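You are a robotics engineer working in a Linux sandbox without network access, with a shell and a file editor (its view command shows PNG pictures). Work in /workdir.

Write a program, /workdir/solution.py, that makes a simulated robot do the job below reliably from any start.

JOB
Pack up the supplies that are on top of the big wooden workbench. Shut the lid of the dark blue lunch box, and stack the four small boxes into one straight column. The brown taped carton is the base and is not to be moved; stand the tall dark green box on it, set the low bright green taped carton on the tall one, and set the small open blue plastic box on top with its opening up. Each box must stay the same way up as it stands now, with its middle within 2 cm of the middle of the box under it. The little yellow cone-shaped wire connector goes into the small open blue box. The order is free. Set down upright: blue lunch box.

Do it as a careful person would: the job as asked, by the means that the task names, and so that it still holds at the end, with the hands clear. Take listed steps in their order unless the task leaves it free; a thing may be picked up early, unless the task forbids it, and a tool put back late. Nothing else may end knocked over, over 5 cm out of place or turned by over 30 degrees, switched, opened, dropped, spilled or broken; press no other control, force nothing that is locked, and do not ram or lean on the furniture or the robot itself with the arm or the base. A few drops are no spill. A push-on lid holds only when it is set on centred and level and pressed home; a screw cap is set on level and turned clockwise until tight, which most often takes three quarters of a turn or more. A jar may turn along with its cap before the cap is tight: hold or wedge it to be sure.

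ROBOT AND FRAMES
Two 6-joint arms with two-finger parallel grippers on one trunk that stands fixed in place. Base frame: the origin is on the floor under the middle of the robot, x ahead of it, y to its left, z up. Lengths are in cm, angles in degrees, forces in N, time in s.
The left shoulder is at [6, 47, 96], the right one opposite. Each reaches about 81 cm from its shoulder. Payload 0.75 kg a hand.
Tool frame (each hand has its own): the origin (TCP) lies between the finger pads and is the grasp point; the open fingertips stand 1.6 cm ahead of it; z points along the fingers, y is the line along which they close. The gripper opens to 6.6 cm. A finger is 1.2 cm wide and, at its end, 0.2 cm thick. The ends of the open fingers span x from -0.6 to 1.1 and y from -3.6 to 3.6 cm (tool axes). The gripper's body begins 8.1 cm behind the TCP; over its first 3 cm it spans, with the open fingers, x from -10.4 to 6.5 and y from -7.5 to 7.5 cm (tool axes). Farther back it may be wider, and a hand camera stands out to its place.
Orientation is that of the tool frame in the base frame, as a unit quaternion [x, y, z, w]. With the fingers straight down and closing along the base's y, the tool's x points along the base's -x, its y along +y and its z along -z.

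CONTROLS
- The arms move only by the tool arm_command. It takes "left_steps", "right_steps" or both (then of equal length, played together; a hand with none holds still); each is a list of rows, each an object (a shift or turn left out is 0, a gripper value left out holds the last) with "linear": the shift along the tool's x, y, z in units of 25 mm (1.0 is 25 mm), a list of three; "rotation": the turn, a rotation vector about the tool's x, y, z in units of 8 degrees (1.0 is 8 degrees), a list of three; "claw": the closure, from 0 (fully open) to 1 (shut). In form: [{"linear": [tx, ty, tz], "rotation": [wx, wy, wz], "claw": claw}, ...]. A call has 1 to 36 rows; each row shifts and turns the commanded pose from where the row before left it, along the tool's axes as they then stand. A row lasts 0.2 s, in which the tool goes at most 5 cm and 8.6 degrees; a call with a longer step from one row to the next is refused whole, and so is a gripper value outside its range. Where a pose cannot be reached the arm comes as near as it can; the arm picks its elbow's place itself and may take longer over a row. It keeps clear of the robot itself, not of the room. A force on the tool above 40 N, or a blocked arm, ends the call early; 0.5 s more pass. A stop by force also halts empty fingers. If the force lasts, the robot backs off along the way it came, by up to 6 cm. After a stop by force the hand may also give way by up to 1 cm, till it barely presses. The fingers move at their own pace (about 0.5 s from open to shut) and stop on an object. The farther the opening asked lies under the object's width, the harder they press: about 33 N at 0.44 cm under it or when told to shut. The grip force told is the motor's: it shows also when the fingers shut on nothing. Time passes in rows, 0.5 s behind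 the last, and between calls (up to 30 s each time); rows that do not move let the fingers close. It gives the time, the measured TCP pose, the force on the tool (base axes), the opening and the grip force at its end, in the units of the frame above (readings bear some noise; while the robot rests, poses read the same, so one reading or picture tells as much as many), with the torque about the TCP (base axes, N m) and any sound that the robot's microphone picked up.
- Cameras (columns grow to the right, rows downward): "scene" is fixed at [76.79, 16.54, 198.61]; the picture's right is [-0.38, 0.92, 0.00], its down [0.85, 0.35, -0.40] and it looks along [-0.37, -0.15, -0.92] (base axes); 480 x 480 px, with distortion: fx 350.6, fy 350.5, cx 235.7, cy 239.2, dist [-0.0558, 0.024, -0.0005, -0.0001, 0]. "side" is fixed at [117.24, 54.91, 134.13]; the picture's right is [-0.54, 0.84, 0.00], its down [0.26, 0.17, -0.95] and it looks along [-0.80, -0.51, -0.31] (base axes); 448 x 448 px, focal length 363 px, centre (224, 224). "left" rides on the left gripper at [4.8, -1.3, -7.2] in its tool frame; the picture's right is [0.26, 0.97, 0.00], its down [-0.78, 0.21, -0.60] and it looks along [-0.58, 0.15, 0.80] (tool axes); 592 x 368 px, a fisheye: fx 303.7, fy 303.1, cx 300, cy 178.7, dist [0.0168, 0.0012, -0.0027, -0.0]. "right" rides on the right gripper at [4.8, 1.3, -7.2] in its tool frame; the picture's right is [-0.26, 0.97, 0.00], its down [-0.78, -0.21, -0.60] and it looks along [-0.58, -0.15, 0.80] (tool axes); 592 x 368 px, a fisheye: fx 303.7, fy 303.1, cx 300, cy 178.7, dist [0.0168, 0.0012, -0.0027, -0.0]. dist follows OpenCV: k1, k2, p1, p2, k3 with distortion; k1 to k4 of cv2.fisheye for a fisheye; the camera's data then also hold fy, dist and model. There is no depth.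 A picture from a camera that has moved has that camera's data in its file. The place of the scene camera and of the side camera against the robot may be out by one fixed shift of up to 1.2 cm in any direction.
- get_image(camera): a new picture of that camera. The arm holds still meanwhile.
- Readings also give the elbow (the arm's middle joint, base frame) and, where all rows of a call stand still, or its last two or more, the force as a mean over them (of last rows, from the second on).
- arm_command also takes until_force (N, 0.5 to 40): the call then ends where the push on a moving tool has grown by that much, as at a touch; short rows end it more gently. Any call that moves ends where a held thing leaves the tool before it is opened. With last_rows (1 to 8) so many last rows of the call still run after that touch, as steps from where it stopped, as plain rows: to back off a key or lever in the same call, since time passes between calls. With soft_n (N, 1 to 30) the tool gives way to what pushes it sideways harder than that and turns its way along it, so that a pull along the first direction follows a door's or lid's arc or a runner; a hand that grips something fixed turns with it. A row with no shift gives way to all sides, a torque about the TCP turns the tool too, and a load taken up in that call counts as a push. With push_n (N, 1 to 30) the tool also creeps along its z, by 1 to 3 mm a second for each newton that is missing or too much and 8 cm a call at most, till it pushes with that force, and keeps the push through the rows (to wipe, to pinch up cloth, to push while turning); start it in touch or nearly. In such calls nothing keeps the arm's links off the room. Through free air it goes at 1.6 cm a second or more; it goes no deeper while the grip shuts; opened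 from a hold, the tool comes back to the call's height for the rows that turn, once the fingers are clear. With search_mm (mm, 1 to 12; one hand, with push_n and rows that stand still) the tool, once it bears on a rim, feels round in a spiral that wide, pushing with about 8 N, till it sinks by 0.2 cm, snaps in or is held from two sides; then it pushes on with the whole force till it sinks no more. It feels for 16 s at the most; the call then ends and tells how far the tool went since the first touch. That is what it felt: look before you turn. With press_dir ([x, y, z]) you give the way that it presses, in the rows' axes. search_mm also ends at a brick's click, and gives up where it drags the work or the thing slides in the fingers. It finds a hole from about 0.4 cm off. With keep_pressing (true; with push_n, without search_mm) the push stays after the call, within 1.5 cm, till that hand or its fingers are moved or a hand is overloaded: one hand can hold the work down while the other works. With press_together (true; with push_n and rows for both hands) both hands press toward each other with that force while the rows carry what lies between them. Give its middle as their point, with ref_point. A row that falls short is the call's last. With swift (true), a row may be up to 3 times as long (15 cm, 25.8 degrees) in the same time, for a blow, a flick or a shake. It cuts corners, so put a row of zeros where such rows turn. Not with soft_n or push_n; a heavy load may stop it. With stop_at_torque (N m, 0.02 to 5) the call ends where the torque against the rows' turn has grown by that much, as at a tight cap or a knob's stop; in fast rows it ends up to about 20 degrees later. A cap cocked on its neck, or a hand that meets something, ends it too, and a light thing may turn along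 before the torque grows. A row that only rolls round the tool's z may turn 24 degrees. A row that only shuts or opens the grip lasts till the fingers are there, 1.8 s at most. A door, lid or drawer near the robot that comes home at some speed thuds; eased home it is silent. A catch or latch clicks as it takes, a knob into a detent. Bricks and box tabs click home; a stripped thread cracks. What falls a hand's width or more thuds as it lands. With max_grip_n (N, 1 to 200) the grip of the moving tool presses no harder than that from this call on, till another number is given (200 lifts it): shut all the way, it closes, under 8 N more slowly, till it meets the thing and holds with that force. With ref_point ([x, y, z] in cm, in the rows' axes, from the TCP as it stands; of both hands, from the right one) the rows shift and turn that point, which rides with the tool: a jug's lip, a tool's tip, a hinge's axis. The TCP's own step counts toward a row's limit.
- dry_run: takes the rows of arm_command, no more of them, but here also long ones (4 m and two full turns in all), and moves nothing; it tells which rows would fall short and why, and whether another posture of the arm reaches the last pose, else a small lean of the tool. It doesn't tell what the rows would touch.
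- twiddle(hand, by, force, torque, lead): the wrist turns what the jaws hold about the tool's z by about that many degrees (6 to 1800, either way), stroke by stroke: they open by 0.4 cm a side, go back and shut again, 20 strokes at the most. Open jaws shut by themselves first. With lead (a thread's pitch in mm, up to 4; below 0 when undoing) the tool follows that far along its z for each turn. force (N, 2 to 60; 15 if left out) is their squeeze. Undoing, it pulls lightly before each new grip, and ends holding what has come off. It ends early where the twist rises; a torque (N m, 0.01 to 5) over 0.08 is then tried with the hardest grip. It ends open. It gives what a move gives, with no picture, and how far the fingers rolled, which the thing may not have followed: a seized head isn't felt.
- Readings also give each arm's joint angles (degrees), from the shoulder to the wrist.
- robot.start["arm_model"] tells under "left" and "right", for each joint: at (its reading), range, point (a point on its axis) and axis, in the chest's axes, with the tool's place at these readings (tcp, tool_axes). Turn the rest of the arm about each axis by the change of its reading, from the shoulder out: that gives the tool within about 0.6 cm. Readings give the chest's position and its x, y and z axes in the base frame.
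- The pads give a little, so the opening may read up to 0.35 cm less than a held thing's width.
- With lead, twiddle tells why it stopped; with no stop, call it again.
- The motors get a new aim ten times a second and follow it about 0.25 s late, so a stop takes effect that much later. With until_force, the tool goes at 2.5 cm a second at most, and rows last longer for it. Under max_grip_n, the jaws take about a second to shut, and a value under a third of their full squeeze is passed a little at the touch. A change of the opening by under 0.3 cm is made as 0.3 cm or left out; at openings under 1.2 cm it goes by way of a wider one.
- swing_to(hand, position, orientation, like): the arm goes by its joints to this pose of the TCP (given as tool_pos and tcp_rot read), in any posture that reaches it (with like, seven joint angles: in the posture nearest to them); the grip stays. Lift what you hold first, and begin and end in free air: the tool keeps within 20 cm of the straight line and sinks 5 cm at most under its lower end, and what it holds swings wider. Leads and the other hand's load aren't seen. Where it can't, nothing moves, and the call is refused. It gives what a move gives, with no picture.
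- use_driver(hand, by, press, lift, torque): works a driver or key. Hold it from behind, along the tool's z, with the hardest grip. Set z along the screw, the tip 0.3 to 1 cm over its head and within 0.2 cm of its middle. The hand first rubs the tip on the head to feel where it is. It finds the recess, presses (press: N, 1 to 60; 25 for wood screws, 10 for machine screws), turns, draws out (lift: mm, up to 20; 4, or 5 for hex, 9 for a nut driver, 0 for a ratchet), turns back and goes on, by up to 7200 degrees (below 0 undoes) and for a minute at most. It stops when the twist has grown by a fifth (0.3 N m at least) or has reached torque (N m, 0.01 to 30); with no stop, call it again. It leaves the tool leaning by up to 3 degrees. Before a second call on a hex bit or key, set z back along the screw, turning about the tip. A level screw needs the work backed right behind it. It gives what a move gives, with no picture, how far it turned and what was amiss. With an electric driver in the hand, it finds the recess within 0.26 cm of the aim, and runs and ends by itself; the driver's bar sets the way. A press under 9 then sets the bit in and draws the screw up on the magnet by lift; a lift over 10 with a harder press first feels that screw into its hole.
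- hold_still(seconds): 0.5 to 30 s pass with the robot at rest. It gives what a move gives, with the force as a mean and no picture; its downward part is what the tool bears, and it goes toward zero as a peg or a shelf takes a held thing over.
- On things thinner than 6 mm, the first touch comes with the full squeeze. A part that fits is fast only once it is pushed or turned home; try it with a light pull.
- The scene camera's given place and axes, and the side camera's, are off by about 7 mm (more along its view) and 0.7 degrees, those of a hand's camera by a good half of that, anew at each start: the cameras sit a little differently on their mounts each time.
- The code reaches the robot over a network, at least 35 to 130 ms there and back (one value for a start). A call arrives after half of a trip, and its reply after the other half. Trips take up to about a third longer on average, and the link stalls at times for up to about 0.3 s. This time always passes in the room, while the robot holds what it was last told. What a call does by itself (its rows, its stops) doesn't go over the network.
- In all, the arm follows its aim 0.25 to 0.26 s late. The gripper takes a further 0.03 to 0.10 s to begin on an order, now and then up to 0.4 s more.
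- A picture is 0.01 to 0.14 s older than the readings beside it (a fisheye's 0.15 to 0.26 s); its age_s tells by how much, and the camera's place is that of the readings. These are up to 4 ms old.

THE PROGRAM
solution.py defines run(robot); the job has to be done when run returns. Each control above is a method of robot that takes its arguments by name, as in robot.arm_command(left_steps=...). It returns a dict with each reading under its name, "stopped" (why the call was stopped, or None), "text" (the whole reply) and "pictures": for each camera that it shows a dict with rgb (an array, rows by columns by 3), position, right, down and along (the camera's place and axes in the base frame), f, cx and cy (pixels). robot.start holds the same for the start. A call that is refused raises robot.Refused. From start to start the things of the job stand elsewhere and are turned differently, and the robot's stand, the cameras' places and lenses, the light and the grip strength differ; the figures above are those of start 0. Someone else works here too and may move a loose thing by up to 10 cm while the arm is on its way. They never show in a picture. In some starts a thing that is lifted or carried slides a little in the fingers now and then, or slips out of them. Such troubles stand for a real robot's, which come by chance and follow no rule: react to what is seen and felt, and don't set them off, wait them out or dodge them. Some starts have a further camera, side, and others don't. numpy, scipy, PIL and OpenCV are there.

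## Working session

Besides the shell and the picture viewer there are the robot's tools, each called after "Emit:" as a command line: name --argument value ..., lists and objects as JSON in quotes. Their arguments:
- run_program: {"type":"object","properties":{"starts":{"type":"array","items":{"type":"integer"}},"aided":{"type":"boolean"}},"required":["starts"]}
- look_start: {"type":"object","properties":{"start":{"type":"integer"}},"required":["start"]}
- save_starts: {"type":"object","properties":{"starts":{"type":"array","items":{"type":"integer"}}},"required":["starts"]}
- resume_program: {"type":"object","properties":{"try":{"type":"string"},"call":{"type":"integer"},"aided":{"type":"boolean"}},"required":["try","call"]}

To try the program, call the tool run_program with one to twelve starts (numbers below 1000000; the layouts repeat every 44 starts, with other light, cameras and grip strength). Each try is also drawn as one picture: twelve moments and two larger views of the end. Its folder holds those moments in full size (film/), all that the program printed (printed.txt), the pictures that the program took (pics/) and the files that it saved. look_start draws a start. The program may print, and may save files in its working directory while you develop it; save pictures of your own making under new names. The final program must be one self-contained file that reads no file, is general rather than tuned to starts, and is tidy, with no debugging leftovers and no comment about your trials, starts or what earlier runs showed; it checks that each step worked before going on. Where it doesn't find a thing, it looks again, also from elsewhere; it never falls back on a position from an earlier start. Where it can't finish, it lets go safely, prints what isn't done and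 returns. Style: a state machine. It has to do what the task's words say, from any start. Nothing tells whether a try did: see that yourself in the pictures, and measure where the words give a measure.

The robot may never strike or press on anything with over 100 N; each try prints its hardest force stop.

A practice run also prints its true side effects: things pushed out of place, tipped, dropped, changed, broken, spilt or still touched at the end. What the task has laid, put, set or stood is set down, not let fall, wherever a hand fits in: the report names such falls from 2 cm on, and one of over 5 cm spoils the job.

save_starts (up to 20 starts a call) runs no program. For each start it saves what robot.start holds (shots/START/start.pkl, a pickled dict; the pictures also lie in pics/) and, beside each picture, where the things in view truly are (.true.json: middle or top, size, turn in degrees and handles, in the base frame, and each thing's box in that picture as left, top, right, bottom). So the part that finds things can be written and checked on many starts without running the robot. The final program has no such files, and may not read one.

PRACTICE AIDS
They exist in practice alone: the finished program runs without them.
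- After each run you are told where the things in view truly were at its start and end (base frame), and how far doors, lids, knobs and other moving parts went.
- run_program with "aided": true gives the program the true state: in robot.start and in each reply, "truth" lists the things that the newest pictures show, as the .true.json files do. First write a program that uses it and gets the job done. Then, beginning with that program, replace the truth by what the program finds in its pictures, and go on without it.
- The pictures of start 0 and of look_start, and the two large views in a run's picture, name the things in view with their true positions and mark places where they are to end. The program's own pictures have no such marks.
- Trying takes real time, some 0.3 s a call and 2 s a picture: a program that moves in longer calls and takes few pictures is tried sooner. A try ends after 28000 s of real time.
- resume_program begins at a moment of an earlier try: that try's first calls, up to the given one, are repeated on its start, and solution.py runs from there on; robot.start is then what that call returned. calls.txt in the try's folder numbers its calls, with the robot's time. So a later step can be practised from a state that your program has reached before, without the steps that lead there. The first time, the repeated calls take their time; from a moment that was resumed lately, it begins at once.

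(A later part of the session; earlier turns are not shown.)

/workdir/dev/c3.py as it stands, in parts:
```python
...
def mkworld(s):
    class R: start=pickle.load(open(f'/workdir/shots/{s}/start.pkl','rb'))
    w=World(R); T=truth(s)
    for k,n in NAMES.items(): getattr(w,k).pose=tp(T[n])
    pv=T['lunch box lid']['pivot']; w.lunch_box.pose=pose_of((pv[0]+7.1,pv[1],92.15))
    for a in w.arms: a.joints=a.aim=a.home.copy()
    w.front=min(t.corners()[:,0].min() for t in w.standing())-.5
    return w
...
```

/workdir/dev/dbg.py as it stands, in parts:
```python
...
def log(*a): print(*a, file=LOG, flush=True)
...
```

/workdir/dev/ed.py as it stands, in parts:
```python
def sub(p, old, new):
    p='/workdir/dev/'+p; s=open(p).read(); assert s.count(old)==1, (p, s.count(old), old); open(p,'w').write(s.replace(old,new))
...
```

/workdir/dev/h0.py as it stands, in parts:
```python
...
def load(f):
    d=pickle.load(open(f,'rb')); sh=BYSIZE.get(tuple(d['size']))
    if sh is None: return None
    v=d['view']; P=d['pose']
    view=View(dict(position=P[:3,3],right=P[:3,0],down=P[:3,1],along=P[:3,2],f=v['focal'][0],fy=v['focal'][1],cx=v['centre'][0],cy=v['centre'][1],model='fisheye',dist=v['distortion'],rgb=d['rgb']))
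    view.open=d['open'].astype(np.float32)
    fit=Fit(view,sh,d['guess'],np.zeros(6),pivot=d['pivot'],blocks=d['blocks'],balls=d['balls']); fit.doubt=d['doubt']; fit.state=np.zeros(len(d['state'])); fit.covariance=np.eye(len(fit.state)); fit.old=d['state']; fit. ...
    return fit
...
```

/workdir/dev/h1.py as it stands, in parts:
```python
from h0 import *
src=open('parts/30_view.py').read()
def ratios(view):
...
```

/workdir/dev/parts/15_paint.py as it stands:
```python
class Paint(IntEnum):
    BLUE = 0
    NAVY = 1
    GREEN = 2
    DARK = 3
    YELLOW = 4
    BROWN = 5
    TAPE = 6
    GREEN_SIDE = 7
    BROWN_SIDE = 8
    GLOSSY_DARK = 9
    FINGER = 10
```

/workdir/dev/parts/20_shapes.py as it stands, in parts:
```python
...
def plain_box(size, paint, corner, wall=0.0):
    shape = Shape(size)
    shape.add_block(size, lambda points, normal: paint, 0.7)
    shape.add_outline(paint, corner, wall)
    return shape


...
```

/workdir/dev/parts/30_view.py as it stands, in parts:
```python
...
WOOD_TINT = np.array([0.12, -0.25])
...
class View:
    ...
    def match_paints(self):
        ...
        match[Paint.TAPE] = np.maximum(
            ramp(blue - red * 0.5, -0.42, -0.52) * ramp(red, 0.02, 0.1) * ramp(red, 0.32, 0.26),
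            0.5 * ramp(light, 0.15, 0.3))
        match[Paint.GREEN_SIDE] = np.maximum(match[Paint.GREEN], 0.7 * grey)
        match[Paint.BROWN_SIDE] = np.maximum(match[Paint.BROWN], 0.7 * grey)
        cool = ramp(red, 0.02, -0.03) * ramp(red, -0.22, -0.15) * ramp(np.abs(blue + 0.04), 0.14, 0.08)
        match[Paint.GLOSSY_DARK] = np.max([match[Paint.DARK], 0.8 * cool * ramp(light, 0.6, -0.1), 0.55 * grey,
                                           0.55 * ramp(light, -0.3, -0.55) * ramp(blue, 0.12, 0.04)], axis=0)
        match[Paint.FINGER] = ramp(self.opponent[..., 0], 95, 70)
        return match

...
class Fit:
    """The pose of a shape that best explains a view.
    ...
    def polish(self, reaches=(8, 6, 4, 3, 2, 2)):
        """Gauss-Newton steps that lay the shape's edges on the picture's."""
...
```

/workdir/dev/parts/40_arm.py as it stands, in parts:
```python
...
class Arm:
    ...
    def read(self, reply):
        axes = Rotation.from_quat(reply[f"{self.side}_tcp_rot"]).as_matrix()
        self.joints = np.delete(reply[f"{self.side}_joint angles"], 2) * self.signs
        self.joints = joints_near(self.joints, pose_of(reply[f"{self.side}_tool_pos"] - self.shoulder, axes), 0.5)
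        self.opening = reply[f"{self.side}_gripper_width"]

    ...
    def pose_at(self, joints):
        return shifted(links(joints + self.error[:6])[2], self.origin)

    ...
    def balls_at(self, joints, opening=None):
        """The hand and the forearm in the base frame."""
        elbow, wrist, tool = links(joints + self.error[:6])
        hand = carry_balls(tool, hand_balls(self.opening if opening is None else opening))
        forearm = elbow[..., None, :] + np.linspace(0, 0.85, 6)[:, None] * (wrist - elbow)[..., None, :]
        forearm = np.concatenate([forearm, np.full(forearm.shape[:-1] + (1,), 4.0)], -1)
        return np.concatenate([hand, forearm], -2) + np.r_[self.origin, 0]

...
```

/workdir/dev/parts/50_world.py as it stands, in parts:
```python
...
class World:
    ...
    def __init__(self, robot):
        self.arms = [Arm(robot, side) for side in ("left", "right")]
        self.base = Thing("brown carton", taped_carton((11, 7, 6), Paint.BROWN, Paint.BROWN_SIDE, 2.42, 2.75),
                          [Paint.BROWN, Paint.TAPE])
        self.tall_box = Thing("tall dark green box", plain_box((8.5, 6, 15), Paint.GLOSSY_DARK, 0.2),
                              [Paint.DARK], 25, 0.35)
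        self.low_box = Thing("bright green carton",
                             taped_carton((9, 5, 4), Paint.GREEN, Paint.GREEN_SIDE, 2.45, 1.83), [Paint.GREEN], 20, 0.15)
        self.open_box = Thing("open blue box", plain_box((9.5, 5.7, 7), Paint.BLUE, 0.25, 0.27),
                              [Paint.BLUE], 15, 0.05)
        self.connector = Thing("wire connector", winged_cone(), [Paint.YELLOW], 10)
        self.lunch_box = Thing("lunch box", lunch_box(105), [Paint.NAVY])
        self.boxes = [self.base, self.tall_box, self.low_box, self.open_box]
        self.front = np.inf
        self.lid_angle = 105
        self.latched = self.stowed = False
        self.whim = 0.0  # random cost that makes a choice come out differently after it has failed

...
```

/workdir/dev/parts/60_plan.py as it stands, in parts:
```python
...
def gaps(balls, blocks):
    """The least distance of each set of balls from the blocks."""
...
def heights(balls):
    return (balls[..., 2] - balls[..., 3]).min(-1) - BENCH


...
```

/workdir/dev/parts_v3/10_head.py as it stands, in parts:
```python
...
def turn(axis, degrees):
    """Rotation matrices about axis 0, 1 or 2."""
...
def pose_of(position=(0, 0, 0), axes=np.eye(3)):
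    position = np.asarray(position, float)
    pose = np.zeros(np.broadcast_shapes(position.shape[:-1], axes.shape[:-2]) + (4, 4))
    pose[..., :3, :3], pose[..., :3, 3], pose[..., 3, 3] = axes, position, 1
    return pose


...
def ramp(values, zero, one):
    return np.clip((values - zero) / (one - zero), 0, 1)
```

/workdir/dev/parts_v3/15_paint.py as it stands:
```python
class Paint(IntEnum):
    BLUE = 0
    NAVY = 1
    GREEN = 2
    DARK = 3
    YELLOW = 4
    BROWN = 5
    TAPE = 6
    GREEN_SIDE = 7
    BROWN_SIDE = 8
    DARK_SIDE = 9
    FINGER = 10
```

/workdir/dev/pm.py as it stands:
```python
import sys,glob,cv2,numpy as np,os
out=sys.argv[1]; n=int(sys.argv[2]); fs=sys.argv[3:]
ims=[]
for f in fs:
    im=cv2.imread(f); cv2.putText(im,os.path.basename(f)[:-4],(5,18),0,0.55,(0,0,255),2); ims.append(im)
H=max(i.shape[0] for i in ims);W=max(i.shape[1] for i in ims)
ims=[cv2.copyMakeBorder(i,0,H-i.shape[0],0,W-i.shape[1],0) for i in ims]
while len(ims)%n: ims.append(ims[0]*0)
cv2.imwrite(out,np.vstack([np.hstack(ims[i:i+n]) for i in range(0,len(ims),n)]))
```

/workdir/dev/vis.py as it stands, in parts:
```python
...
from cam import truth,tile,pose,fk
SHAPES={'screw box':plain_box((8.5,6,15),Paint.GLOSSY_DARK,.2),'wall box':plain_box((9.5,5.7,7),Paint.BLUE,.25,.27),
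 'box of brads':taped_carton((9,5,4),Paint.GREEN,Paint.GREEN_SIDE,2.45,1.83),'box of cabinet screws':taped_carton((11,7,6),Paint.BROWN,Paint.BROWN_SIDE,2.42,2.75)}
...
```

View /workdir/dev/a.png

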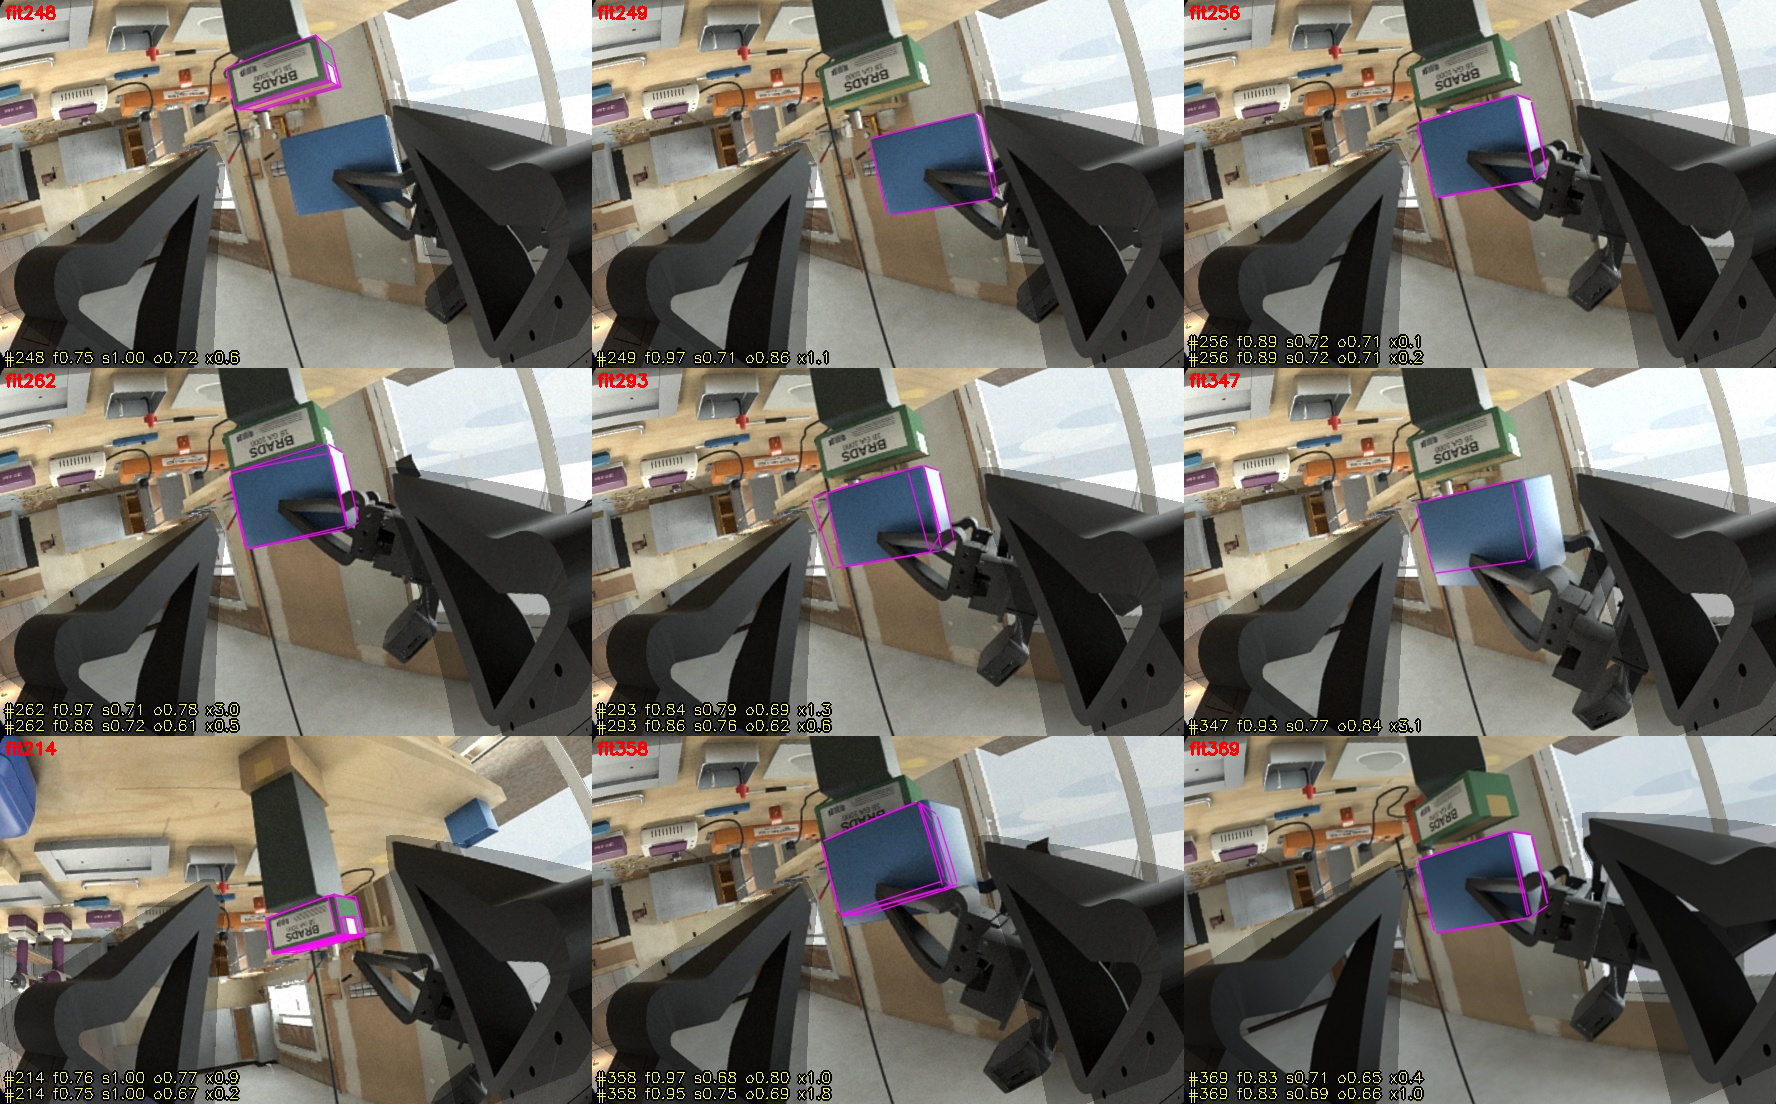

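```bash
cd /workdir/dev; sed -n 214,270p ../runs/029_start49/log.txt | grep -v "follow miss" | cut -c1-190; cat h2.py
```

```text
    survey brown carton (array([56.34,  7.96, 93.  ]), -68) truth [57.4, 7.9, 93.0] yaw 112.0 tilt 0
    survey tall dark green box (array([57.53, -3.41, 97.5 ]), 0) truth [58.5, -3.6, 97.5] yaw 0.0 tilt 0
    survey bright green carton (array([68.17,  9.85, 92.  ]), 0) truth [69.3, 9.7, 92.0] yaw 0.0 tilt 0
    survey open blue box (array([56.36, 45.16, 93.5 ]), -44) truth [57.9, 45.2, 93.5] yaw -44.0 tilt 0
    missing []
===== PLAN cpu 31
===== PULL cpu 45
== left bright green carton pitch 30 [-1.95  3.8   1.66] gate 4.8 (array([68.2 , 16.35, 92.  ]), 0) None
  #108 t235 l 2 [ 31.07  51.56 122.23] q [-10 -26  85   0 100   0] F [2 0 2] w 6.6 0.0   
  #109 t239 l 21 [ 61.09  18.71 103.47] q [ 23  29  62  16  52 -26] F [-18   8  -4] w 6.6 0.1   
  #110 pic left
    fit [9. 5. 4.] #110 f0.79 s1.00 o0.93 x1.4 pose [68.16  9.83 92.  ] yaw0.5 lean0.0 cam [ 0.11  0.5   0.13 -0.29  0.26  0.31]
    sight left bright green carton OK err [ 0.56 -0.11 -0.15 -0.67  0.3  -0.34 -1.46  0.02  0.08] rel [-8.31  9.35 11.77] truth [69.3, 9.7, 92.0] yaw 0.0 tilt 0
  #111 t243 l 2 [ 61.16  18.51 103.61] q [ 23  29  62  16  51 -27] F [-12   5  -2] w 3.55 0.1   
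  #112 t247 l 15 [64.81 17.81 95.87] q [16 39 69 64 41 -8] F [2 0 5] w 3.55 0.1   
  #113 pic left
    fit [9. 5. 4.] #113 f0.89 s0.78 o0.98 x0.5 pose [68.16  9.84 92.  ] yaw0.4 lean0.0 cam [-0.02 -0.04 -0.29  0.18  0.29  0.13]
    sight left bright green carton OK err [ 0.49 -0.02  0.03 -0.47  0.13 -0.55 -1.44 -0.02  0.06] rel [-4.5   8.42  4.02] truth [69.3, 9.7, 92.0] yaw 0.0 tilt 0
  #114 t249 l 7 [65.34 16.66 96.17] q [17 41 66 62 41 -6] F [-15   6   1] w 3.55 0.0   
  #115 t251 l 6 [65.2  16.84 95.64] q [17 41 66 63 42 -7] F [-6  1  3] w 3.55 0.2   
  #116 t253 l 8 [65.35 16.8  96.01] q [17 41 66 63 42 -8] F [ 1  1 -7] w 3.55 0.0   
  #117 pic left
    fit [9. 5. 4.] #117 f0.89 s0.81 o0.91 x0.6 pose [68.16  9.83 92.  ] yaw0.5 lean0.0 cam [-0.01  0.   -0.03 -0.22 -0.05 -0.01]
    sight left bright green carton OK err [ 0.52 -0.   -0.06 -0.73  0.21 -0.45 -1.47  0.   -0.07] rel [-3.98  7.42  4.13] truth [69.3, 9.7, 92.0] yaw 0.0 tilt 0
  #118 t258 l 10 [66.2  15.39 95.01] q [18 45 61 62 41 -6] F [-19   8   1] w 3.55 0.1   
  #119 t258 l swing_to [66.54 14.63 94.58] q [18 46 59 61 41 -5] F [-20   8   2] w 3.55 0.2   
  #120 t259 l swing_to [66.97 13.92 94.07] q [19 48 56 60 40 -3] F [-21   8   2] w 3.55 0.1   
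  #121 t260 l swing_to [67.37 13.16 93.62] q [20 50 54 59 40 -1] F [-21   9   2] w 3.55 0.1   
  #122 t261 l 2 [67.38 13.15 93.62] q [20 50 54 59 40 -1] F [-15   6   2] w 3.55 0.1   
  #123 t264 l 10 [67.68 12.98 93.24] q [20 50 54 63 39 -5] F [ 3  1 13] w 3.72 3.5   
  #124 t264 l swing_to [67.44 13.39 93.28] q [19 50 56 63 39 -5] F [19 -9  1] w 3.7 3.3   
  #125 t265 l swing_to [67.31 14.14 93.27] q [19 49 57 64 40 -7] F [ 18 -10   2] w 3.72 4.0   
  #126 t266 l swing_to [67.29 15.02 93.29] q [18 48 58 65 40 -9] F [ 18 -10   2] w 3.72 3.7   
  #127 t267 l swing_to [67.26 15.97 93.29] q [ 17  48  60  66  41 -10] F [ 18 -10   2] w 3.72 3.6   
  #128 t268 l swing_to [67.31 16.94 93.3 ] q [ 16  47  61  66  42 -12] F [17 -8  3] w 3.72 3.7   
  #129 t268 l swing_to [67.34 17.83 93.29] q [ 15  47  62  67  42 -13] F [18 -8  4] w 3.72 3.6   
  #130 t270 l 6 [67.34 18.73 93.28] q [ 14  46  63  68  43 -14] F [18 -8  2] w 3.72 3.5   
  #131 t274 l 13 [65.22 22.46 96.5 ] q [ 11  38  72  68  46 -16] F [20 -4 -3] w 3.55 0.0   
  #132 t279 l 25 [ 31.02  51.37 122.08] q [-10 -25  85   1 100   0] F [10  0  8] w 3.55 0.1   
  #133 pic scene
    survey bright green carton (array([67.2 , 14.19, 92.  ]), -30) truth [68.3, 14.1, 92.0] yaw -31.0 tilt 0
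    missing []
===== SURVEY cpu 49
  #134 pic scene
    survey lunch box (array([ 57.96, -33.96,  92.15]), 0) truth [58.9, -34.0, 92.2] yaw 90.0 tilt 0
    survey brown carton (array([56.61, 13.13, 93.  ]), -68) truth [57.7, 13.1, 93.0] yaw 112.0 tilt 0
    survey tall dark green box (array([57.53, -3.41, 97.5 ]), 0) truth [58.5, -3.6, 97.5] yaw 0.0 tilt 0
    survey bright green carton (array([67.2 , 14.19, 92.  ]), -30) truth [68.3, 14.1, 92.0] yaw -31.0 tilt 0
from h0 import *
size={'t':(8.5,6,15),'o':(9.5,5.7,7),'g':(9,5,4),'b':(11,7,6),'c':(2.4,1.5,2.4)}[sys.argv[1]]
ims=[];n=0;t0=time.time();uns=0
for f in files(size,sys.argv[2] if len(sys.argv)>2 else '*'):
    ft=load(f); new=ft.solve(); old=copy.copy(ft); old.state=ft.old; old.polish((2,)); n+=1
    pts=grid(*np.outer(ft.shape.size,[-.5,.5])); d=norm(ft.view.pixels(carry(new.relative(new.state),pts))-ft.view.pixels(carry(old.relative(old.state),pts))).max()
    uns+=not sound(new)
    if d>5 or not sound(new):
        print(name(f),'d%.0f'%d,'old f%.2f o%.2f e%.2f'%(old.fill,old.outline,old.edges),'new f%.2f o%.2f e%.2f x%.1f'%(new.fill,new.outline,new.edges,norm(new.state)),'' if sound(new) else 'UNSOUND')
        ims.append(crop(new,220,name(f)+('' if sound(new) else ' X')))
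print(n,len(ims),'unsound',uns,'%.2fs each'%((time.time()-t0)/n))
while len(ims)%8: ims.append(ims[0]*0)
cv2.imwrite('a.png',np.vstack([np.hstack(ims[i:i+8]) for i in range(0,len(ims),8)])[...,::-1])
```

```bash
cd /workdir/dev; cat > k1.py <<'E'
from vis import *
np.set_printoptions(linewidth=200,suppress=True,precision=2)
for f,pts in [('029_start11/fit262_1',[(340,105),(335,90),(290,115),(330,130),(500,60)]),('029_start11/fit347_1',[(360,130),(350,160),(345,120),(370,170),(300,140),(270,210)]),('029_start11/fit358_1',[(355,100),(345,90),(365,130)]),('029_start49/fit369_1',[(345,125),(338,110),(350,150)])]:
    d=pickle.load(open('../runs/%s.pkl'%f,'rb')); rgb=d['rgb'].astype(np.float32)
    logs=np.log(cv2.GaussianBlur(rgb,(0,0),1)+4); red,blue,light=logs[...,0]-logs[...,1],logs[...,2]-logs[...,1],logs[...,1]
    tint,level=WOOD_TINT,5.0
    for reach in (0.09, 0.05, 0.04):
        wood = (np.abs(red - tint[0]) < reach) & (np.abs(blue - tint[1]) < reach + 0.02)&(light>4.6)
        if wood.mean()>.03: tint, level = np.median([red[wood], blue[wood]], axis=1), np.median(light[wood])
    red, blue, light = red + WOOD_TINT[0] - tint[0], blue + WOOD_TINT[1] - tint[1], light - level
    for x,y in pts: print(f,(x,y),rgb[y,x],np.array([red[y,x],blue[y,x],light[y,x]]))
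E
python3 k1.py
```

```text
029_start11/fit262_1 (340, 105) [240. 254. 254.] [-0.04 -0.01  0.42]
029_start11/fit262_1 (335, 90) [239. 253. 255.] [-0.05 -0.01  0.42]
029_start11/fit262_1 (290, 115) [ 55.  84. 114.] [-0.39  0.28 -0.67]
029_start11/fit262_1 (330, 130) [36. 38. 41.] [-0.08  0.06 -1.46]
029_start11/fit262_1 (500, 60) [233. 241. 237.] [-0.02 -0.02  0.37]
029_start11/fit347_1 (360, 130) [219. 243. 255.] [-0.1   0.02  0.32]
029_start11/fit347_1 (350, 160) [169. 201. 233.] [-0.16  0.13  0.09]
029_start11/fit347_1 (345, 120) [181. 210. 238.] [-0.14  0.11  0.16]
029_start11/fit347_1 (370, 170) [179. 200. 223.] [-0.1   0.09  0.12]
029_start11/fit347_1 (300, 140) [ 67.  92. 121.] [-0.32  0.23 -0.63]
029_start11/fit347_1 (270, 210) [158. 170. 184.] [-0.06  0.06 -0.03]
029_start11/fit358_1 (355, 100) [164. 188. 208.] [-0.12  0.09  0.21]
029_start11/fit358_1 (345, 90) [147. 171. 195.] [-0.14  0.12  0.11]
029_start11/fit358_1 (365, 130) [144. 164. 184.] [-0.1   0.09  0.1 ]
029_start49/fit369_1 (345, 125) [192. 215. 233.] [-0.09  0.07  0.34]
029_start49/fit369_1 (338, 110) [197. 220. 237.] [-0.09  0.06  0.37]
029_start49/fit369_1 (350, 150) [40. 41. 40.] [-0.   -0.03 -1.21]
```

```bash
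cd /workdir/dev; R=../runs/029_start49; ls $R $R/pics | head -40 | tr '\n' ' '; python3 pm.py a.png 3 $R/fit110.jpg $R/fit113.jpg $R/fit117.jpg; cat h0.py; sed -n 270,335p $R/log.txt | grep -v "follow miss" | cut -c1-150 | tail -42
```

```text
../runs/029_start49: calls.txt film film.png fit020.jpg fit020_1.pkl fit020_2.pkl fit028.jpg fit028_1.pkl fit048.jpg fit048_1.pkl fit051.jpg fit051_1.pkl fit055.jpg fit055_1.pkl fit073.jpg fit073_1.pkl fit079.jpg fit079_1.pkl fit081.jpg fit081_1.pkl fit089.jpg fit089_1.pkl fit094.jpg fit094_1.pkl fit099.jpg fit099_1.pkl fit110.jpg fit110_1.pkl fit113.jpg fit113_1.pkl fit117.jpg fit117_1.pkl fit137.jpg fit137_1.pkl fit140.jpg fit140_1.pkl fit144.jpg fit144_1.pkl fit174.jpg from vis import *
import re
np.set_printoptions(linewidth=200,suppress=True,precision=2)
BYSIZE={tuple(s.size):s for s in SHAPES.values()}; BYSIZE[(2.4,1.5,2.4)]=winged_cone()
def load(f):
    d=pickle.load(open(f,'rb')); sh=BYSIZE.get(tuple(d['size']))
    if sh is None: return None
    v=d['view']; P=d['pose']
    view=View(dict(position=P[:3,3],right=P[:3,0],down=P[:3,1],along=P[:3,2],f=v['focal'][0],fy=v['focal'][1],cx=v['centre'][0],cy=v['centre'][1],model='fisheye',dist=v['distortion'],rgb=d['rgb']))
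    view.open=d['open'].astype(np.float32)
    fit=Fit(view,sh,d['guess'],np.zeros(6),pivot=d['pivot'],blocks=d['blocks'],balls=d['balls']); fit.doubt=d['doubt']; fit.state=np.zeros(len(d['state'])); fit.covariance=np.eye(len(fit.state)); fit.old=d['state']; fit.file=f
    return fit
def files(size=None,runs='*'):
    import os
    idx=pickle.load(open('idx.pkl','rb')) if os.path.exists('idx.pkl') else {}
    fs=sorted(f for f in glob.glob(f'../runs/{runs}/fit*.pkl') if f[8:11]>='013')
    for f in fs:
        if f not in idx: idx[f]=tuple(pickle.load(open(f,'rb'))['size'])
    pickle.dump(idx,open('idx.pkl','wb'))
    return [f for f in fs if size is None or idx[f]==size]
def name(f): return f[8:].replace('_start','s').replace('/fit','#')[:-4]
def scatter(x,y,cols,xr,yr,xl,yl,size=480):
    im=np.full((size,size,3),255,np.uint8); f=lambda v,r:((np.asarray(v)-r[0])/(r[1]-r[0])*(size-1)).astype(int)
    for r,ax in((xr,0),(yr,1)):
        st=.1 if r[1]-r[0]<1.3 else .5
        for t in np.arange(np.ceil(r[0]/st)*st,r[1],st):
            p=int(f(t,r))
            if ax==0: cv2.line(im,(p,0),(p,size),(220,220,220)); cv2.putText(im,'%.1f'%t,(p-10,size-4),0,.35,(0,0,0))
            else: cv2.line(im,(0,size-1-p),(size,size-1-p),(220,220,220)); cv2.putText(im,'%.1f'%t,(2,size-1-p),0,.35,(0,0,0))
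    for a,b,c in zip(f(x,xr),f(y,yr),cols): cv2.circle(im,(int(a),size-1-int(b)),2,c,-1)
    cv2.putText(im,xl+' / '+yl,(40,14),0,.5,(0,0,0)); return im
    sight left bright green carton OK err [ 0.5   0.03 -0.14 -0.15  0.25 -1.03 -1.39  0.01  0.17] rel [-7.51  6.13  4.49] truth [68.3, 14.1, 92.0] yaw
  #141 t312 l 7 [65.46 21.69 96.08] q [ 11  39  70  66  46 -14] F [-17   5   2] w 3.48 0.1   
  #142 t314 l 5 [65.34 21.66 95.92] q [ 11  39  70  66  46 -14] F [3 0 5] w 3.48 0.0   
  #143 t315 l 5 [65.32 21.7  95.72] q [ 11  39  70  66  46 -14] F [-9  3  1] w 3.48 0.0   
  #144 pic left
    fit [9. 5. 4.] #144 f0.85 s0.73 o0.87 x0.2 pose [67.19 14.2  92.  ] yaw-30.3 lean0.0 cam [ 0.   -0.01 -0.03  0.01  0.04  0.02]
    sight left bright green carton OK err [ 0.49  0.04 -0.13 -0.13  0.24 -1.06 -1.39 -0.    0.16] rel [-6.66  5.31  3.94] truth [68.3, 14.1, 92.0] yaw
  #145 t319 l 9 [66.98 18.95 93.88] q [ 14  45  62  64  44 -10] F [-20   6   1] w 3.48 0.1   
  #146 t320 l swing_to [67.3  18.23 93.47] q [15 47 60 63 44 -9] F [-19   7   2] w 3.5 0.1   
  #147 t321 l 2 [67.31 18.18 93.49] q [15 47 60 63 44 -9] F [-18   7   2] w 3.48 0.1   
  #148 t324 l 10 [67.59 17.97 93.22] q [ 15  47  61  68  42 -14] F [ 1  2 16] w 3.7 4.4   
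  #149 t324 l swing_to [67.61 17.98 93.21] q [ 14  48  60  68  43 -13] F [-18   2  12] w 3.72 5.7   
  #150 t325 l swing_to [67.73 18.06 93.26] q [ 14  48  59  66  45 -13] F [-19  -2  12] w 3.74 5.9   
  #151 t326 l swing_to [68.73 19.89 93.24] q [ 12  49  57  66  46 -12] F [-11   1  11] w 3.7 5.2   
  #152 t327 l swing_to [69.04 20.57 93.  ] q [ 12  50  56  65  47 -11] F [-22   0  13] w 3.48 0.1   
  #153 t328 l swing_to [69.18 20.64 92.97] q [ 11  50  54  64  48 -10] F [-25  -2  15] w 3.48 0.1   
  #154 t328 l swing_to [69.53 21.08 92.99] q [ 11  52  53  64  49 -10] F [-24  -4  14] w 3.48 0.0   
  #155 t329 l swing_to [70.03 21.73 92.99] q [10 53 51 63 50 -9] F [-22  -5  15] w 3.48 0.2   
  #156 t330 l 2 [70.04 21.75 92.99] q [10 53 51 63 50 -9] F [-15  -5  14] w 3.48 0.1   
  #157 t331 l swing_to [69.89 21.73 93.04] q [10 52 51 63 51 -9] F [13 -3 -6] w 3.48 0.1   
  #158 t332 l swing_to [69.62 22.3  93.31] q [ 10  51  52  63  51 -10] F [28 -6 -5] w 3.48 0.1   
  #159 t333 l swing_to [69.33 22.99 93.81] q [  9  50  54  64  52 -10] F [27 -6 -5] w 3.48 0.0   
  #160 t334 l swing_to [68.95 23.57 94.42] q [  8  48  56  64  52 -11] F [26 -5 -4] w 3.48 0.0   
  #161 t334 l swing_to [68.63 24.21 94.95] q [  8  47  58  64  52 -12] F [26 -5 -4] w 3.48 0.2   
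  #162 t335 l swing_to [68.3  24.88 95.55] q [  7  46  59  64  53 -12] F [27 -4 -3] w 3.48 0.0   
  #163 t336 l swing_to [67.97 25.42 96.06] q [  6  44  60  64  53 -12] F [25 -4 -3] w 3.48 0.1   
  #164 t337 l 2 [67.95 25.43 96.09] q [  6  44  60  64  53 -12] F [24 -4 -4] w 3.48 0.0   
  #165 t340 l 11 [ 62.3   27.59 114.86] q [ 5 26 55 53 67  9] F [ 3 -2 -8] w 3.48 0.1   
  #166 t341 l swing_to [ 61.51  28.32 115.53] q [ 4 25 56 51 68  9] F [24 -4  6] w 3.48 0.0   
  #167 t342 l swing_to [ 57.91  31.95 117.32] q [ 2 17 60 43 73  8] F [21 -2  8] w 3.48 0.1   
  #168 t342 l swing_to [ 56.02  33.86 118.01] q [ 1 13 62 39 76  7] F [19 -1  8] w 3.48 0.0   
  #169 t346 l 16 [ 31.03  51.42 121.79] q [-10 -25  86   0 100   0] F [10  0  9] w 3.48 0.0   
  #170 pic scene
    survey bright green carton (array([67.19, 14.2 , 92.  ]), -30) truth [68.4, 13.8, 92.0] yaw -31.0 tilt 0
    missing []
!!!! the bright green carton did not follow the finger
===== RECOVER cpu 68
===== SURVEY cpu 68
  #171 pic scene
    survey lunch box (array([ 57.96, -33.96,  92.15]), 0) truth [58.9, -34.0, 92.2] yaw 90.0 tilt 0
    survey brown carton (array([56.61, 13.13, 93.  ]), -68) truth [57.7, 13.1, 93.0] yaw 112.0 tilt 0
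    survey tall dark green box (array([57.53, -3.41, 97.5 ]), 0) truth [58.5, -3.6, 97.5] yaw 0.0 tilt 0
```

View /workdir/dev/a.png

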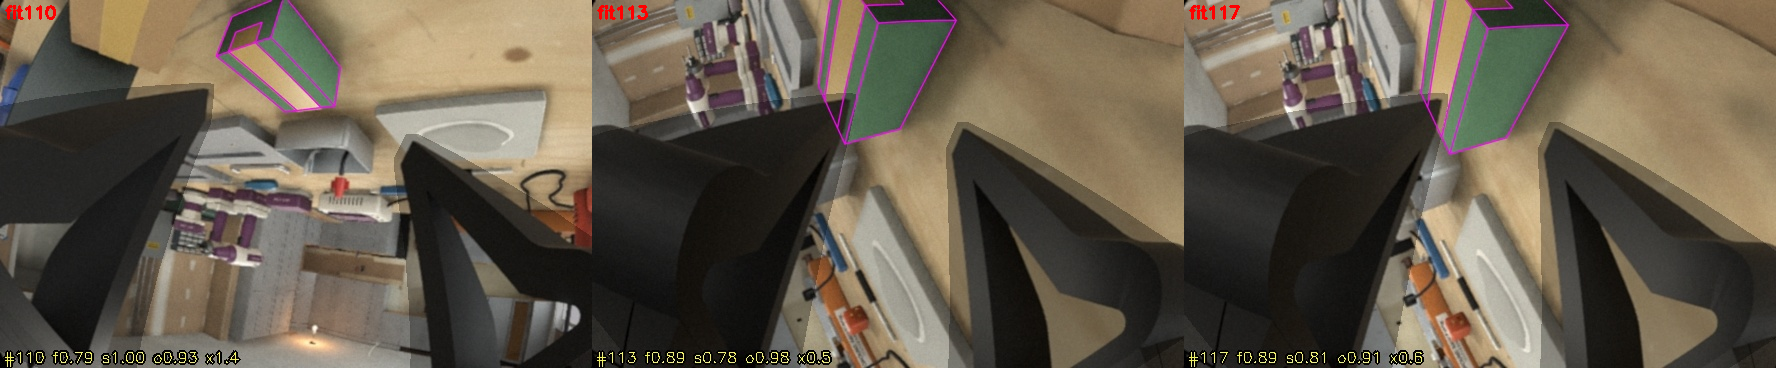

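```bash
cd /workdir/dev; cat > k2.py <<'E'
from h0 import *
ft=load('../runs/029_start49/fit110_1.pkl'); ft.state=ft.old; ft.view.pose=ft.camera
for y in (7.96,13.13):
    f=Fit(ft.view,SHAPES['box of cabinet screws'],pose_of((56.4,y,93),turn(2,112)),[.3,.3,0,0,0,2]).polish(); print(y,'fill %.2f outline %.2f shown %.2f'%(f.fill,f.outline,f.shown))
E
python3 k2.py
python3 - <<'E'
from ed import *
sub('parts/15_paint.py','''    GLOSSY_DARK = 9
    FINGER = 10''','''    GLOSSY_DARK = 9
    GLOSSY_BLUE = 10
    FINGER = 11''')
sub('parts/30_view.py','''        match[Paint.FINGER] =''','''        glare = ramp(light, -0.3, -0.05) * ramp(blue, -0.07, -0.02) * ramp(red, 0.01, -0.03) * ramp(red, -0.3, -0.2)
        match[Paint.GLOSSY_BLUE] = np.maximum(match[Paint.BLUE], glare * (0.65 + 0.3 * ramp(blue - red, 0.04, 0.16)))
        match[Paint.FINGER] =''')
sub('parts/50_world.py','plain_box((9.5, 5.7, 7), Paint.BLUE, 0.25, 0.27)','plain_box((9.5, 5.7, 7), Paint.GLOSSY_BLUE, 0.25, 0.27)')
s=open('vis.py').read().replace('Paint.BLUE,.25','Paint.GLOSSY_BLUE,.25'); open('vis.py','w').write(s)
E
time python3 h2.py o '029*'
```

```text
7.96 fill 0.99 outline 0.71 shown 0.29
13.13 fill 0.13 outline 0.14 shown 0.14
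029s11#262_2 d28 old f0.97 o0.79 e0.79 new f0.93 o0.84 e0.84 x0.2 
029s11#293_2 d17 old f0.84 o0.69 e0.69 new f0.92 o0.89 e0.89 x0.3 
029s11#299_1 d18 old f0.85 o0.67 e0.67 new f0.92 o0.98 e0.98 x2.8 
029s11#299_2 d20 old f0.96 o0.66 e0.66 new f0.92 o0.96 e0.96 x1.1 
029s11#310_1 d16 old f0.92 o0.59 e0.59 new f0.91 o0.58 e0.58 x2.7 
029s11#310_2 d13 old f0.93 o0.76 e0.76 new f0.89 o0.87 e0.87 x2.5 
029s11#322_1 d27 old f0.99 o0.74 e0.74 new f0.90 o0.90 e0.90 x3.6 
029s11#322_2 d41 old f0.95 o0.68 e0.68 new f0.91 o0.88 e0.88 x1.9 
029s11#331_1 d24 old f0.95 o0.70 e0.70 new f0.89 o0.78 e0.78 x4.1 
029s11#331_2 d51 old f0.94 o0.50 e0.51 new f0.98 o0.69 e0.69 x0.8 
029s11#336_1 d11 old f0.97 o0.74 e0.74 new f0.95 o0.73 e0.73 x1.9 
029s11#336_2 d15 old f0.99 o0.76 e0.76 new f0.97 o0.77 e0.77 x0.9 
029s11#358_2 d31 old f0.97 o0.82 e0.74 new f0.88 o0.81 e0.81 x4.1 
029s11#371_1 d3 old f0.03 o0.04 e0.04 new f0.01 o0.06 e0.06 x0.6 UNSOUND
029s11#371_2 d13 old f0.03 o0.06 e0.06 new f0.02 o0.10 e0.07 x1.1 UNSOUND
029s29#062_1 d20 old f0.97 o0.59 e0.67 new f0.98 o0.76 e0.77 x2.3 
029s49#363_2 d49 old f0.90 o0.71 e0.71 new f0.90 o0.87 e0.87 x0.4 
029s49#375_2 d56 old f0.96 o0.69 e0.69 new f0.97 o0.98 e0.98 x0.3 
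145 18 unsound 2 0.58s each
real	1m24.649s
user	1m21.577s
sys	0m3.019s
```

View /workdir/dev/a.png

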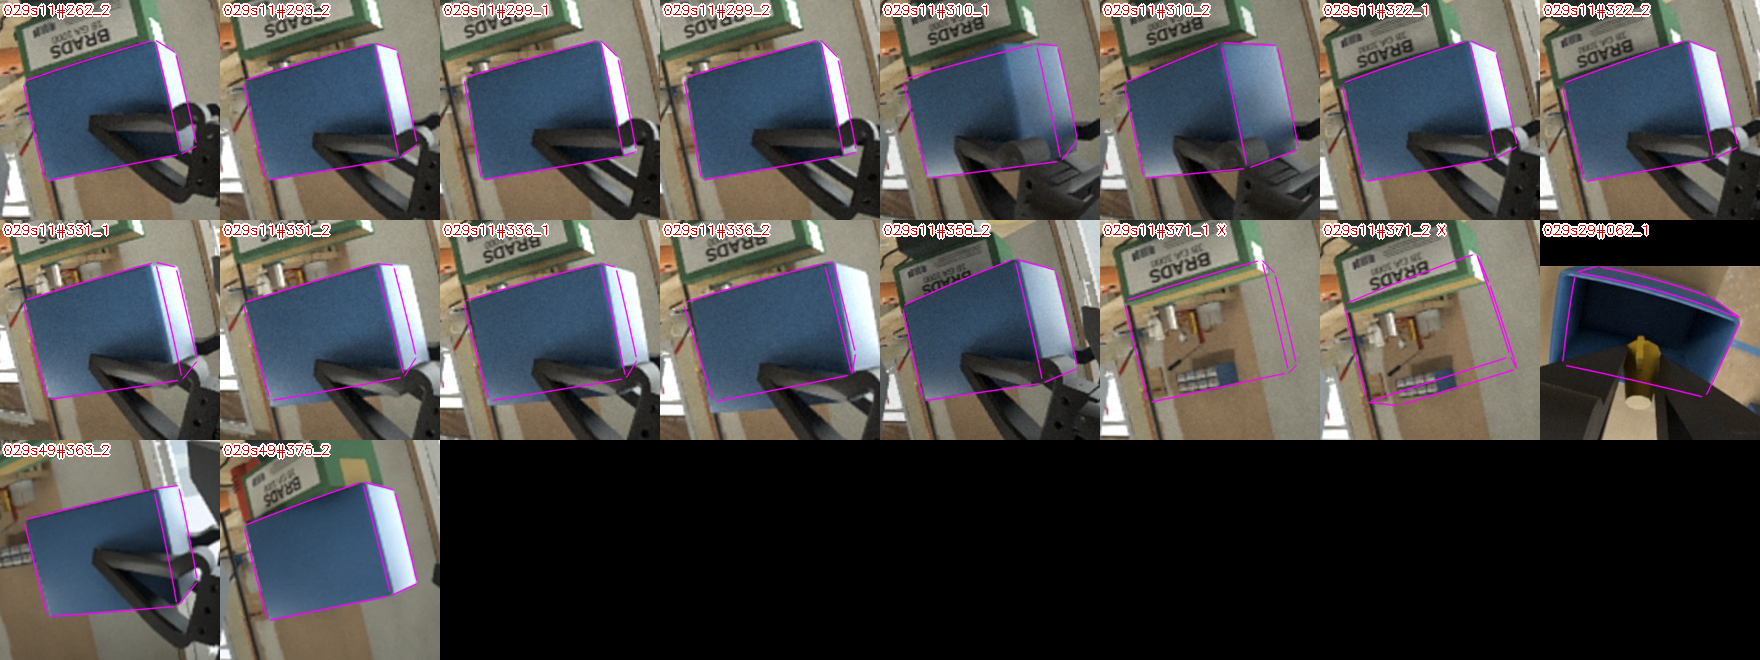

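```bash
cd /workdir/dev; cat > k3.py <<'E'
from c3 import *
for s,qs in ((5,[[17,41,66,63,42,-8],[20,50,54,59,40,-1],[20,50,54,63,39,-5],[18,48,58,65,40,-9],[14,46,63,68,43,-14]]),):
    w=mkworld(s); a=w.arms[0]; a.opening=3.6; a.error[:]=[0.52,0,-.06,-.73,.21,-.45,-.4,-.1,-.07]
    for q in qs:
        q=np.array(q)*a.signs; b=a.balls_at(q); g=np.array([gaps(x[None],[(w.base.pose,w.base.size)]) for x in b]); i=g.argmin(); P=a.pose_at(q)
        print(q,'tcp',P[:3,3],'z',P[:3,2],'x',P[:3,0],'gap %.1f'%g[i],i,b[i],'lowest %.1f'%heights(b))
E
python3 k3.py; grep -n "PULL" -A32 ../runs/023_start5/log.txt | grep -v "follow miss" | cut -c1-130 | sed -n 1,40p; ls ../runs/029_start49/film; grep -n "" ../runs/029_start49/calls.txt | sed -n 108,134p | cut -c1-100
```

```text
[-17  41  66 -63  42   8] tcp [64.84 16.81 95.89] z [ 0.43 -0.75 -0.5 ] x [-0.9  -0.36 -0.23] gap 5.4 10 [62.95 15.59 98.92  0.  ] lowest 3.3
[-20  50  54 -59  40   1] tcp [67.13 13.31 93.39] z [ 0.44 -0.75 -0.5 ] x [-0.9  -0.38 -0.23] gap 1.3 29 [59.34 16.84 97.68  1.8 ] lowest 0.8
[-20  50  54 -63  39   5] tcp [67.48 12.99 94.23] z [ 0.46 -0.76 -0.46] x [-0.89 -0.38 -0.25] gap 1.5 29 [59.53 16.66 98.09  1.8 ] lowest 1.5
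[-18  48  58 -65  40   9] tcp [67.29 15.13 94.01] z [ 0.45 -0.76 -0.46] x [-0.89 -0.38 -0.25] gap 3.1 29 [59.35 18.8  97.9   1.8 ] lowest 1.4
[-14  46  63 -68  43  14] tcp [67.1  19.04 93.29] z [ 0.44 -0.76 -0.47] x [-0.9  -0.38 -0.23] gap 6.7 29 [59.25 22.73 97.33  1.8 ] lowest 0.7
297:===== PULL cpu 62
298-== left bright green carton pitch 30 [-1.95  3.8   1.66] gate 4.8 (array([71.79, 16.16, 92.  ]), -2) None
299-  #123 t291 l 2 [ 30.98  51.38 121.82] q [-10 -25  86   0 100   1] F [-1  2  2] w 6.57 0.0   
300-  #124 t296 l 21 [ 60.52  17.14 103.58] q [ 26  29  62  13  51 -21] F [-18   9  -3] w 6.57 0.0   
302-  #125 pic left
303-    fit [9. 5. 4.] #125 f0.77 s0.99 o0.94 x1.3 pose [71.61  9.66 92.  ] yaw-0.7 lean0.0 cam [-0.24 -0.16  0.22 -0.79  0.13 -0.
304-    sight left bright green carton OK err [ 0.01  0.13 -0.28 -1.5  -0.06  0.62  2.38  0.81  0.15] rel [-8.87  7.79 11.92] trut
305-  #126 t299 l 2 [ 60.62  16.97 103.73] q [ 26  29  62  13  51 -21] F [-10   5  -1] w 3.65 0.1   
306-  #127 t303 l 14 [64.69 17.68 96.32] q [16 39 68 62 42 -7] F [ 2 -1  5] w 3.65 0.0   
308-  #128 pic left
309-    fit [9. 5. 4.] #128 f0.90 s0.84 o0.97 x0.9 pose [71.61  9.67 92.  ] yaw-0.8 lean0.0 cam [-0.15 -0.24 -0.36  0.29  0.62 -0.
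310-    sight left bright green carton OK err [-0.17  0.21 -0.04 -1.05  0.06  0.13  2.45  0.7   0.15] rel [-4.64  8.34  4.47] trut
311-  #129 t305 l 7 [65.29 16.78 95.97] q [17 41 65 62 42 -7] F [-20   7   1] w 3.65 0.1   
313-  #130 pic left
314-    fit [9. 5. 4.] #130 f0.89 s0.84 o0.95 x0.1 pose [71.61  9.67 92.  ] yaw-0.8 lean0.0 cam [-0.02 -0.02 -0.   -0.03  0.03 -0.
315-    sight left bright green carton OK err [-0.18  0.22 -0.04 -1.07  0.07  0.12  2.44  0.69  0.15] rel [-4.05  7.42  4.11] trut
316-  #131 t307 l 7 [66.09 15.37 94.79] q [18 44 61 61 41 -5] F [-18   7   2] w 3.65 0.0   
317-  #132 t308 l swing_to [66.5  14.66 94.38] q [19 46 59 60 41 -4] F [-21   8   1] w 3.65 0.1   
318-  #133 t309 l swing_to [66.94 13.95 93.91] q [19 48 56 59 41 -2] F [-21   8   1] w 3.65 0.1   
319-  #134 t310 l swing_to [67.39 13.29 93.45] q [20 50 53 58 41  0] F [-21   9   3] w 3.65 0.0   
320-  #135 t311 l 2 [67.41 13.27 93.45] q [20 50 53 58 41  0] F [-20   8   2] w 3.65 0.0   
322-  #136 t314 l 10 [67.76 13.04 93.22] q [20 51 54 63 39 -4] F [ 0  3 15] w 3.76 4.1   
323-  #137 t315 l swing_to [67.43 13.51 93.28] q [19 50 56 63 40 -6] F [ 20 -10   2] w 3.76 3.8   
324-  #138 t315 l swing_to [67.29 14.19 93.27] q [19 49 57 64 40 -8] F [ 19 -11   3] w 3.76 4.1   
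325-  #139 t316 l swing_to [67.23 15.03 93.27] q [18 48 58 65 41 -9] F [17 -9  4] w 3.76 4.0   
326-  #140 t317 l swing_to [67.26 15.93 93.26] q [ 17  48  59  66  41 -10] F [18 -9  4] w 3.76 3.9   
327-  #141 t318 l swing_to [67.31 16.88 93.26] q [ 16  47  60  66  42 -12] F [16 -9  3] w 3.76 4.7   
328-  #142 t319 l swing_to [67.35 17.75 93.24] q [ 15  47  61  67  43 -13] F [18 -9  4] w 3.76 3.9   
329-  #143 t321 l 6 [67.33 18.7  93.25] q [ 14  46  62  68  43 -14] F [ 17 -10   4] w 3.76 3.3   
00_0s.png
01_35s.png
02_84s.png
03_128s.png
04_172s.png
05_218s.png
06_312s.png
07_411s.png
08_462s.png
09_530s.png
10_651s.png
11_751s.png
108:108 234.6 s arm_command
109:109 239.4 s arm_command
110:110 239.4 s get_image
111:111 243.2 s arm_command
112:112 246.8 s arm_command
113:113 246.9 s get_image
114:114 249.4 s arm_command
115:115 251.2 s arm_command
116:116 253.4 s arm_command
117:117 253.4 s get_image
118:118 257.6 s arm_command
119:119 258.5 s swing_to
120:120 259.3 s swing_to
121:121 260.1 s swing_to
122:122 261.1 s arm_command
123:123 263.7 s arm_command
124:124 264.5 s swing_to
125:125 265.3 s swing_to
126:126 266.1 s swing_to
127:127 266.9 s swing_to
128:128 267.7 s swing_to
129:129 268.5 s swing_to
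130:130 270.3 s arm_command
131:131 273.5 s arm_command
132:132 279.1 s arm_command
133:133 279.2 s get_image
134:134 279.6 s get_image
```

```bash
cd /workdir/dev; cat > ../solution.py <<'E'
def run(robot):
    r = robot.get_image(camera="scene")
    for t in r.get("truth", []):
        if "cabinet screws" in t["name"] or "brads" in t["name"]: print(t["name"], t["centre"], t.get("yaw"))
E
```

```text
(no output)
```

Emit:
resume_program --try "029_start49" --call 117 --aided true

```text
start 49: the program ran to its end; ended at 254 s after 1 calls; force stops 0; side effects: none; picture: runs/030_start49/film.png
truly, at the start (base frame, cm): lunch box lid middle [47.8, -34.0, 101.0], turned to 105.0 degrees (shut 0.0, open 105.0); screw box middle [58.5, -3.6, 97.5], turned 0.0 degrees; box of cabinet screws middle [57.4, 7.9, 93.0], turned 112.0 degrees; box of brads middle [69.3, 9.7, 92.0], turned 0.0 degrees; wall box middle [66.7, 42.8, 93.5], turned 0.0 degrees; wire connector middle [58.8, 26.2, 91.2], turned 49.0 degrees
truly, at the end (base frame, cm): lunch box lid middle [59.1, -34.0, 96.7], turned to -0.0 degrees (shut 0.0, open 105.0); screw box middle [58.5, -3.6, 97.5], turned 0.0 degrees; box of cabinet screws middle [57.7, 13.1, 93.0], turned 112.0 degrees; box of brads middle [69.3, 9.7, 92.0], turned 0.0 degrees; wall box middle [57.9, 45.2, 93.5], turned -44.0 degrees; wire connector middle [58.3, 44.5, 91.6], turned 68.0 degrees; drywall patch middle [87.0, 22.0, 90.6], turned -85.0 degrees; wire connector middle [87.0, 7.1, 97.3], turned -90.0 degrees; junction box middle [87.0, 4.5, 93.1], turned -90.0 degrees; sleeved splice middle [102.0, 20.0, 90.4], turned -82.0 degrees; drilled drawer front middle [86.0, -17.0, 90.9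], turned -90.0 degrees
truly, parts that move: lunch box lid turns from 0 (shut) to 105 (open) degrees: 105 at the start, -0 to 105 on the way, -0 at the end; hanging cleat first screw slides from 0 (shut) to 18 (open) mm: 0 at the start, 0 to 0 on the way, 0 at the end
box of cabinet screws [57.7, 13.1, 93.0] 112.0
box of brads [69.3, 9.7, 92.0] 0.0
```

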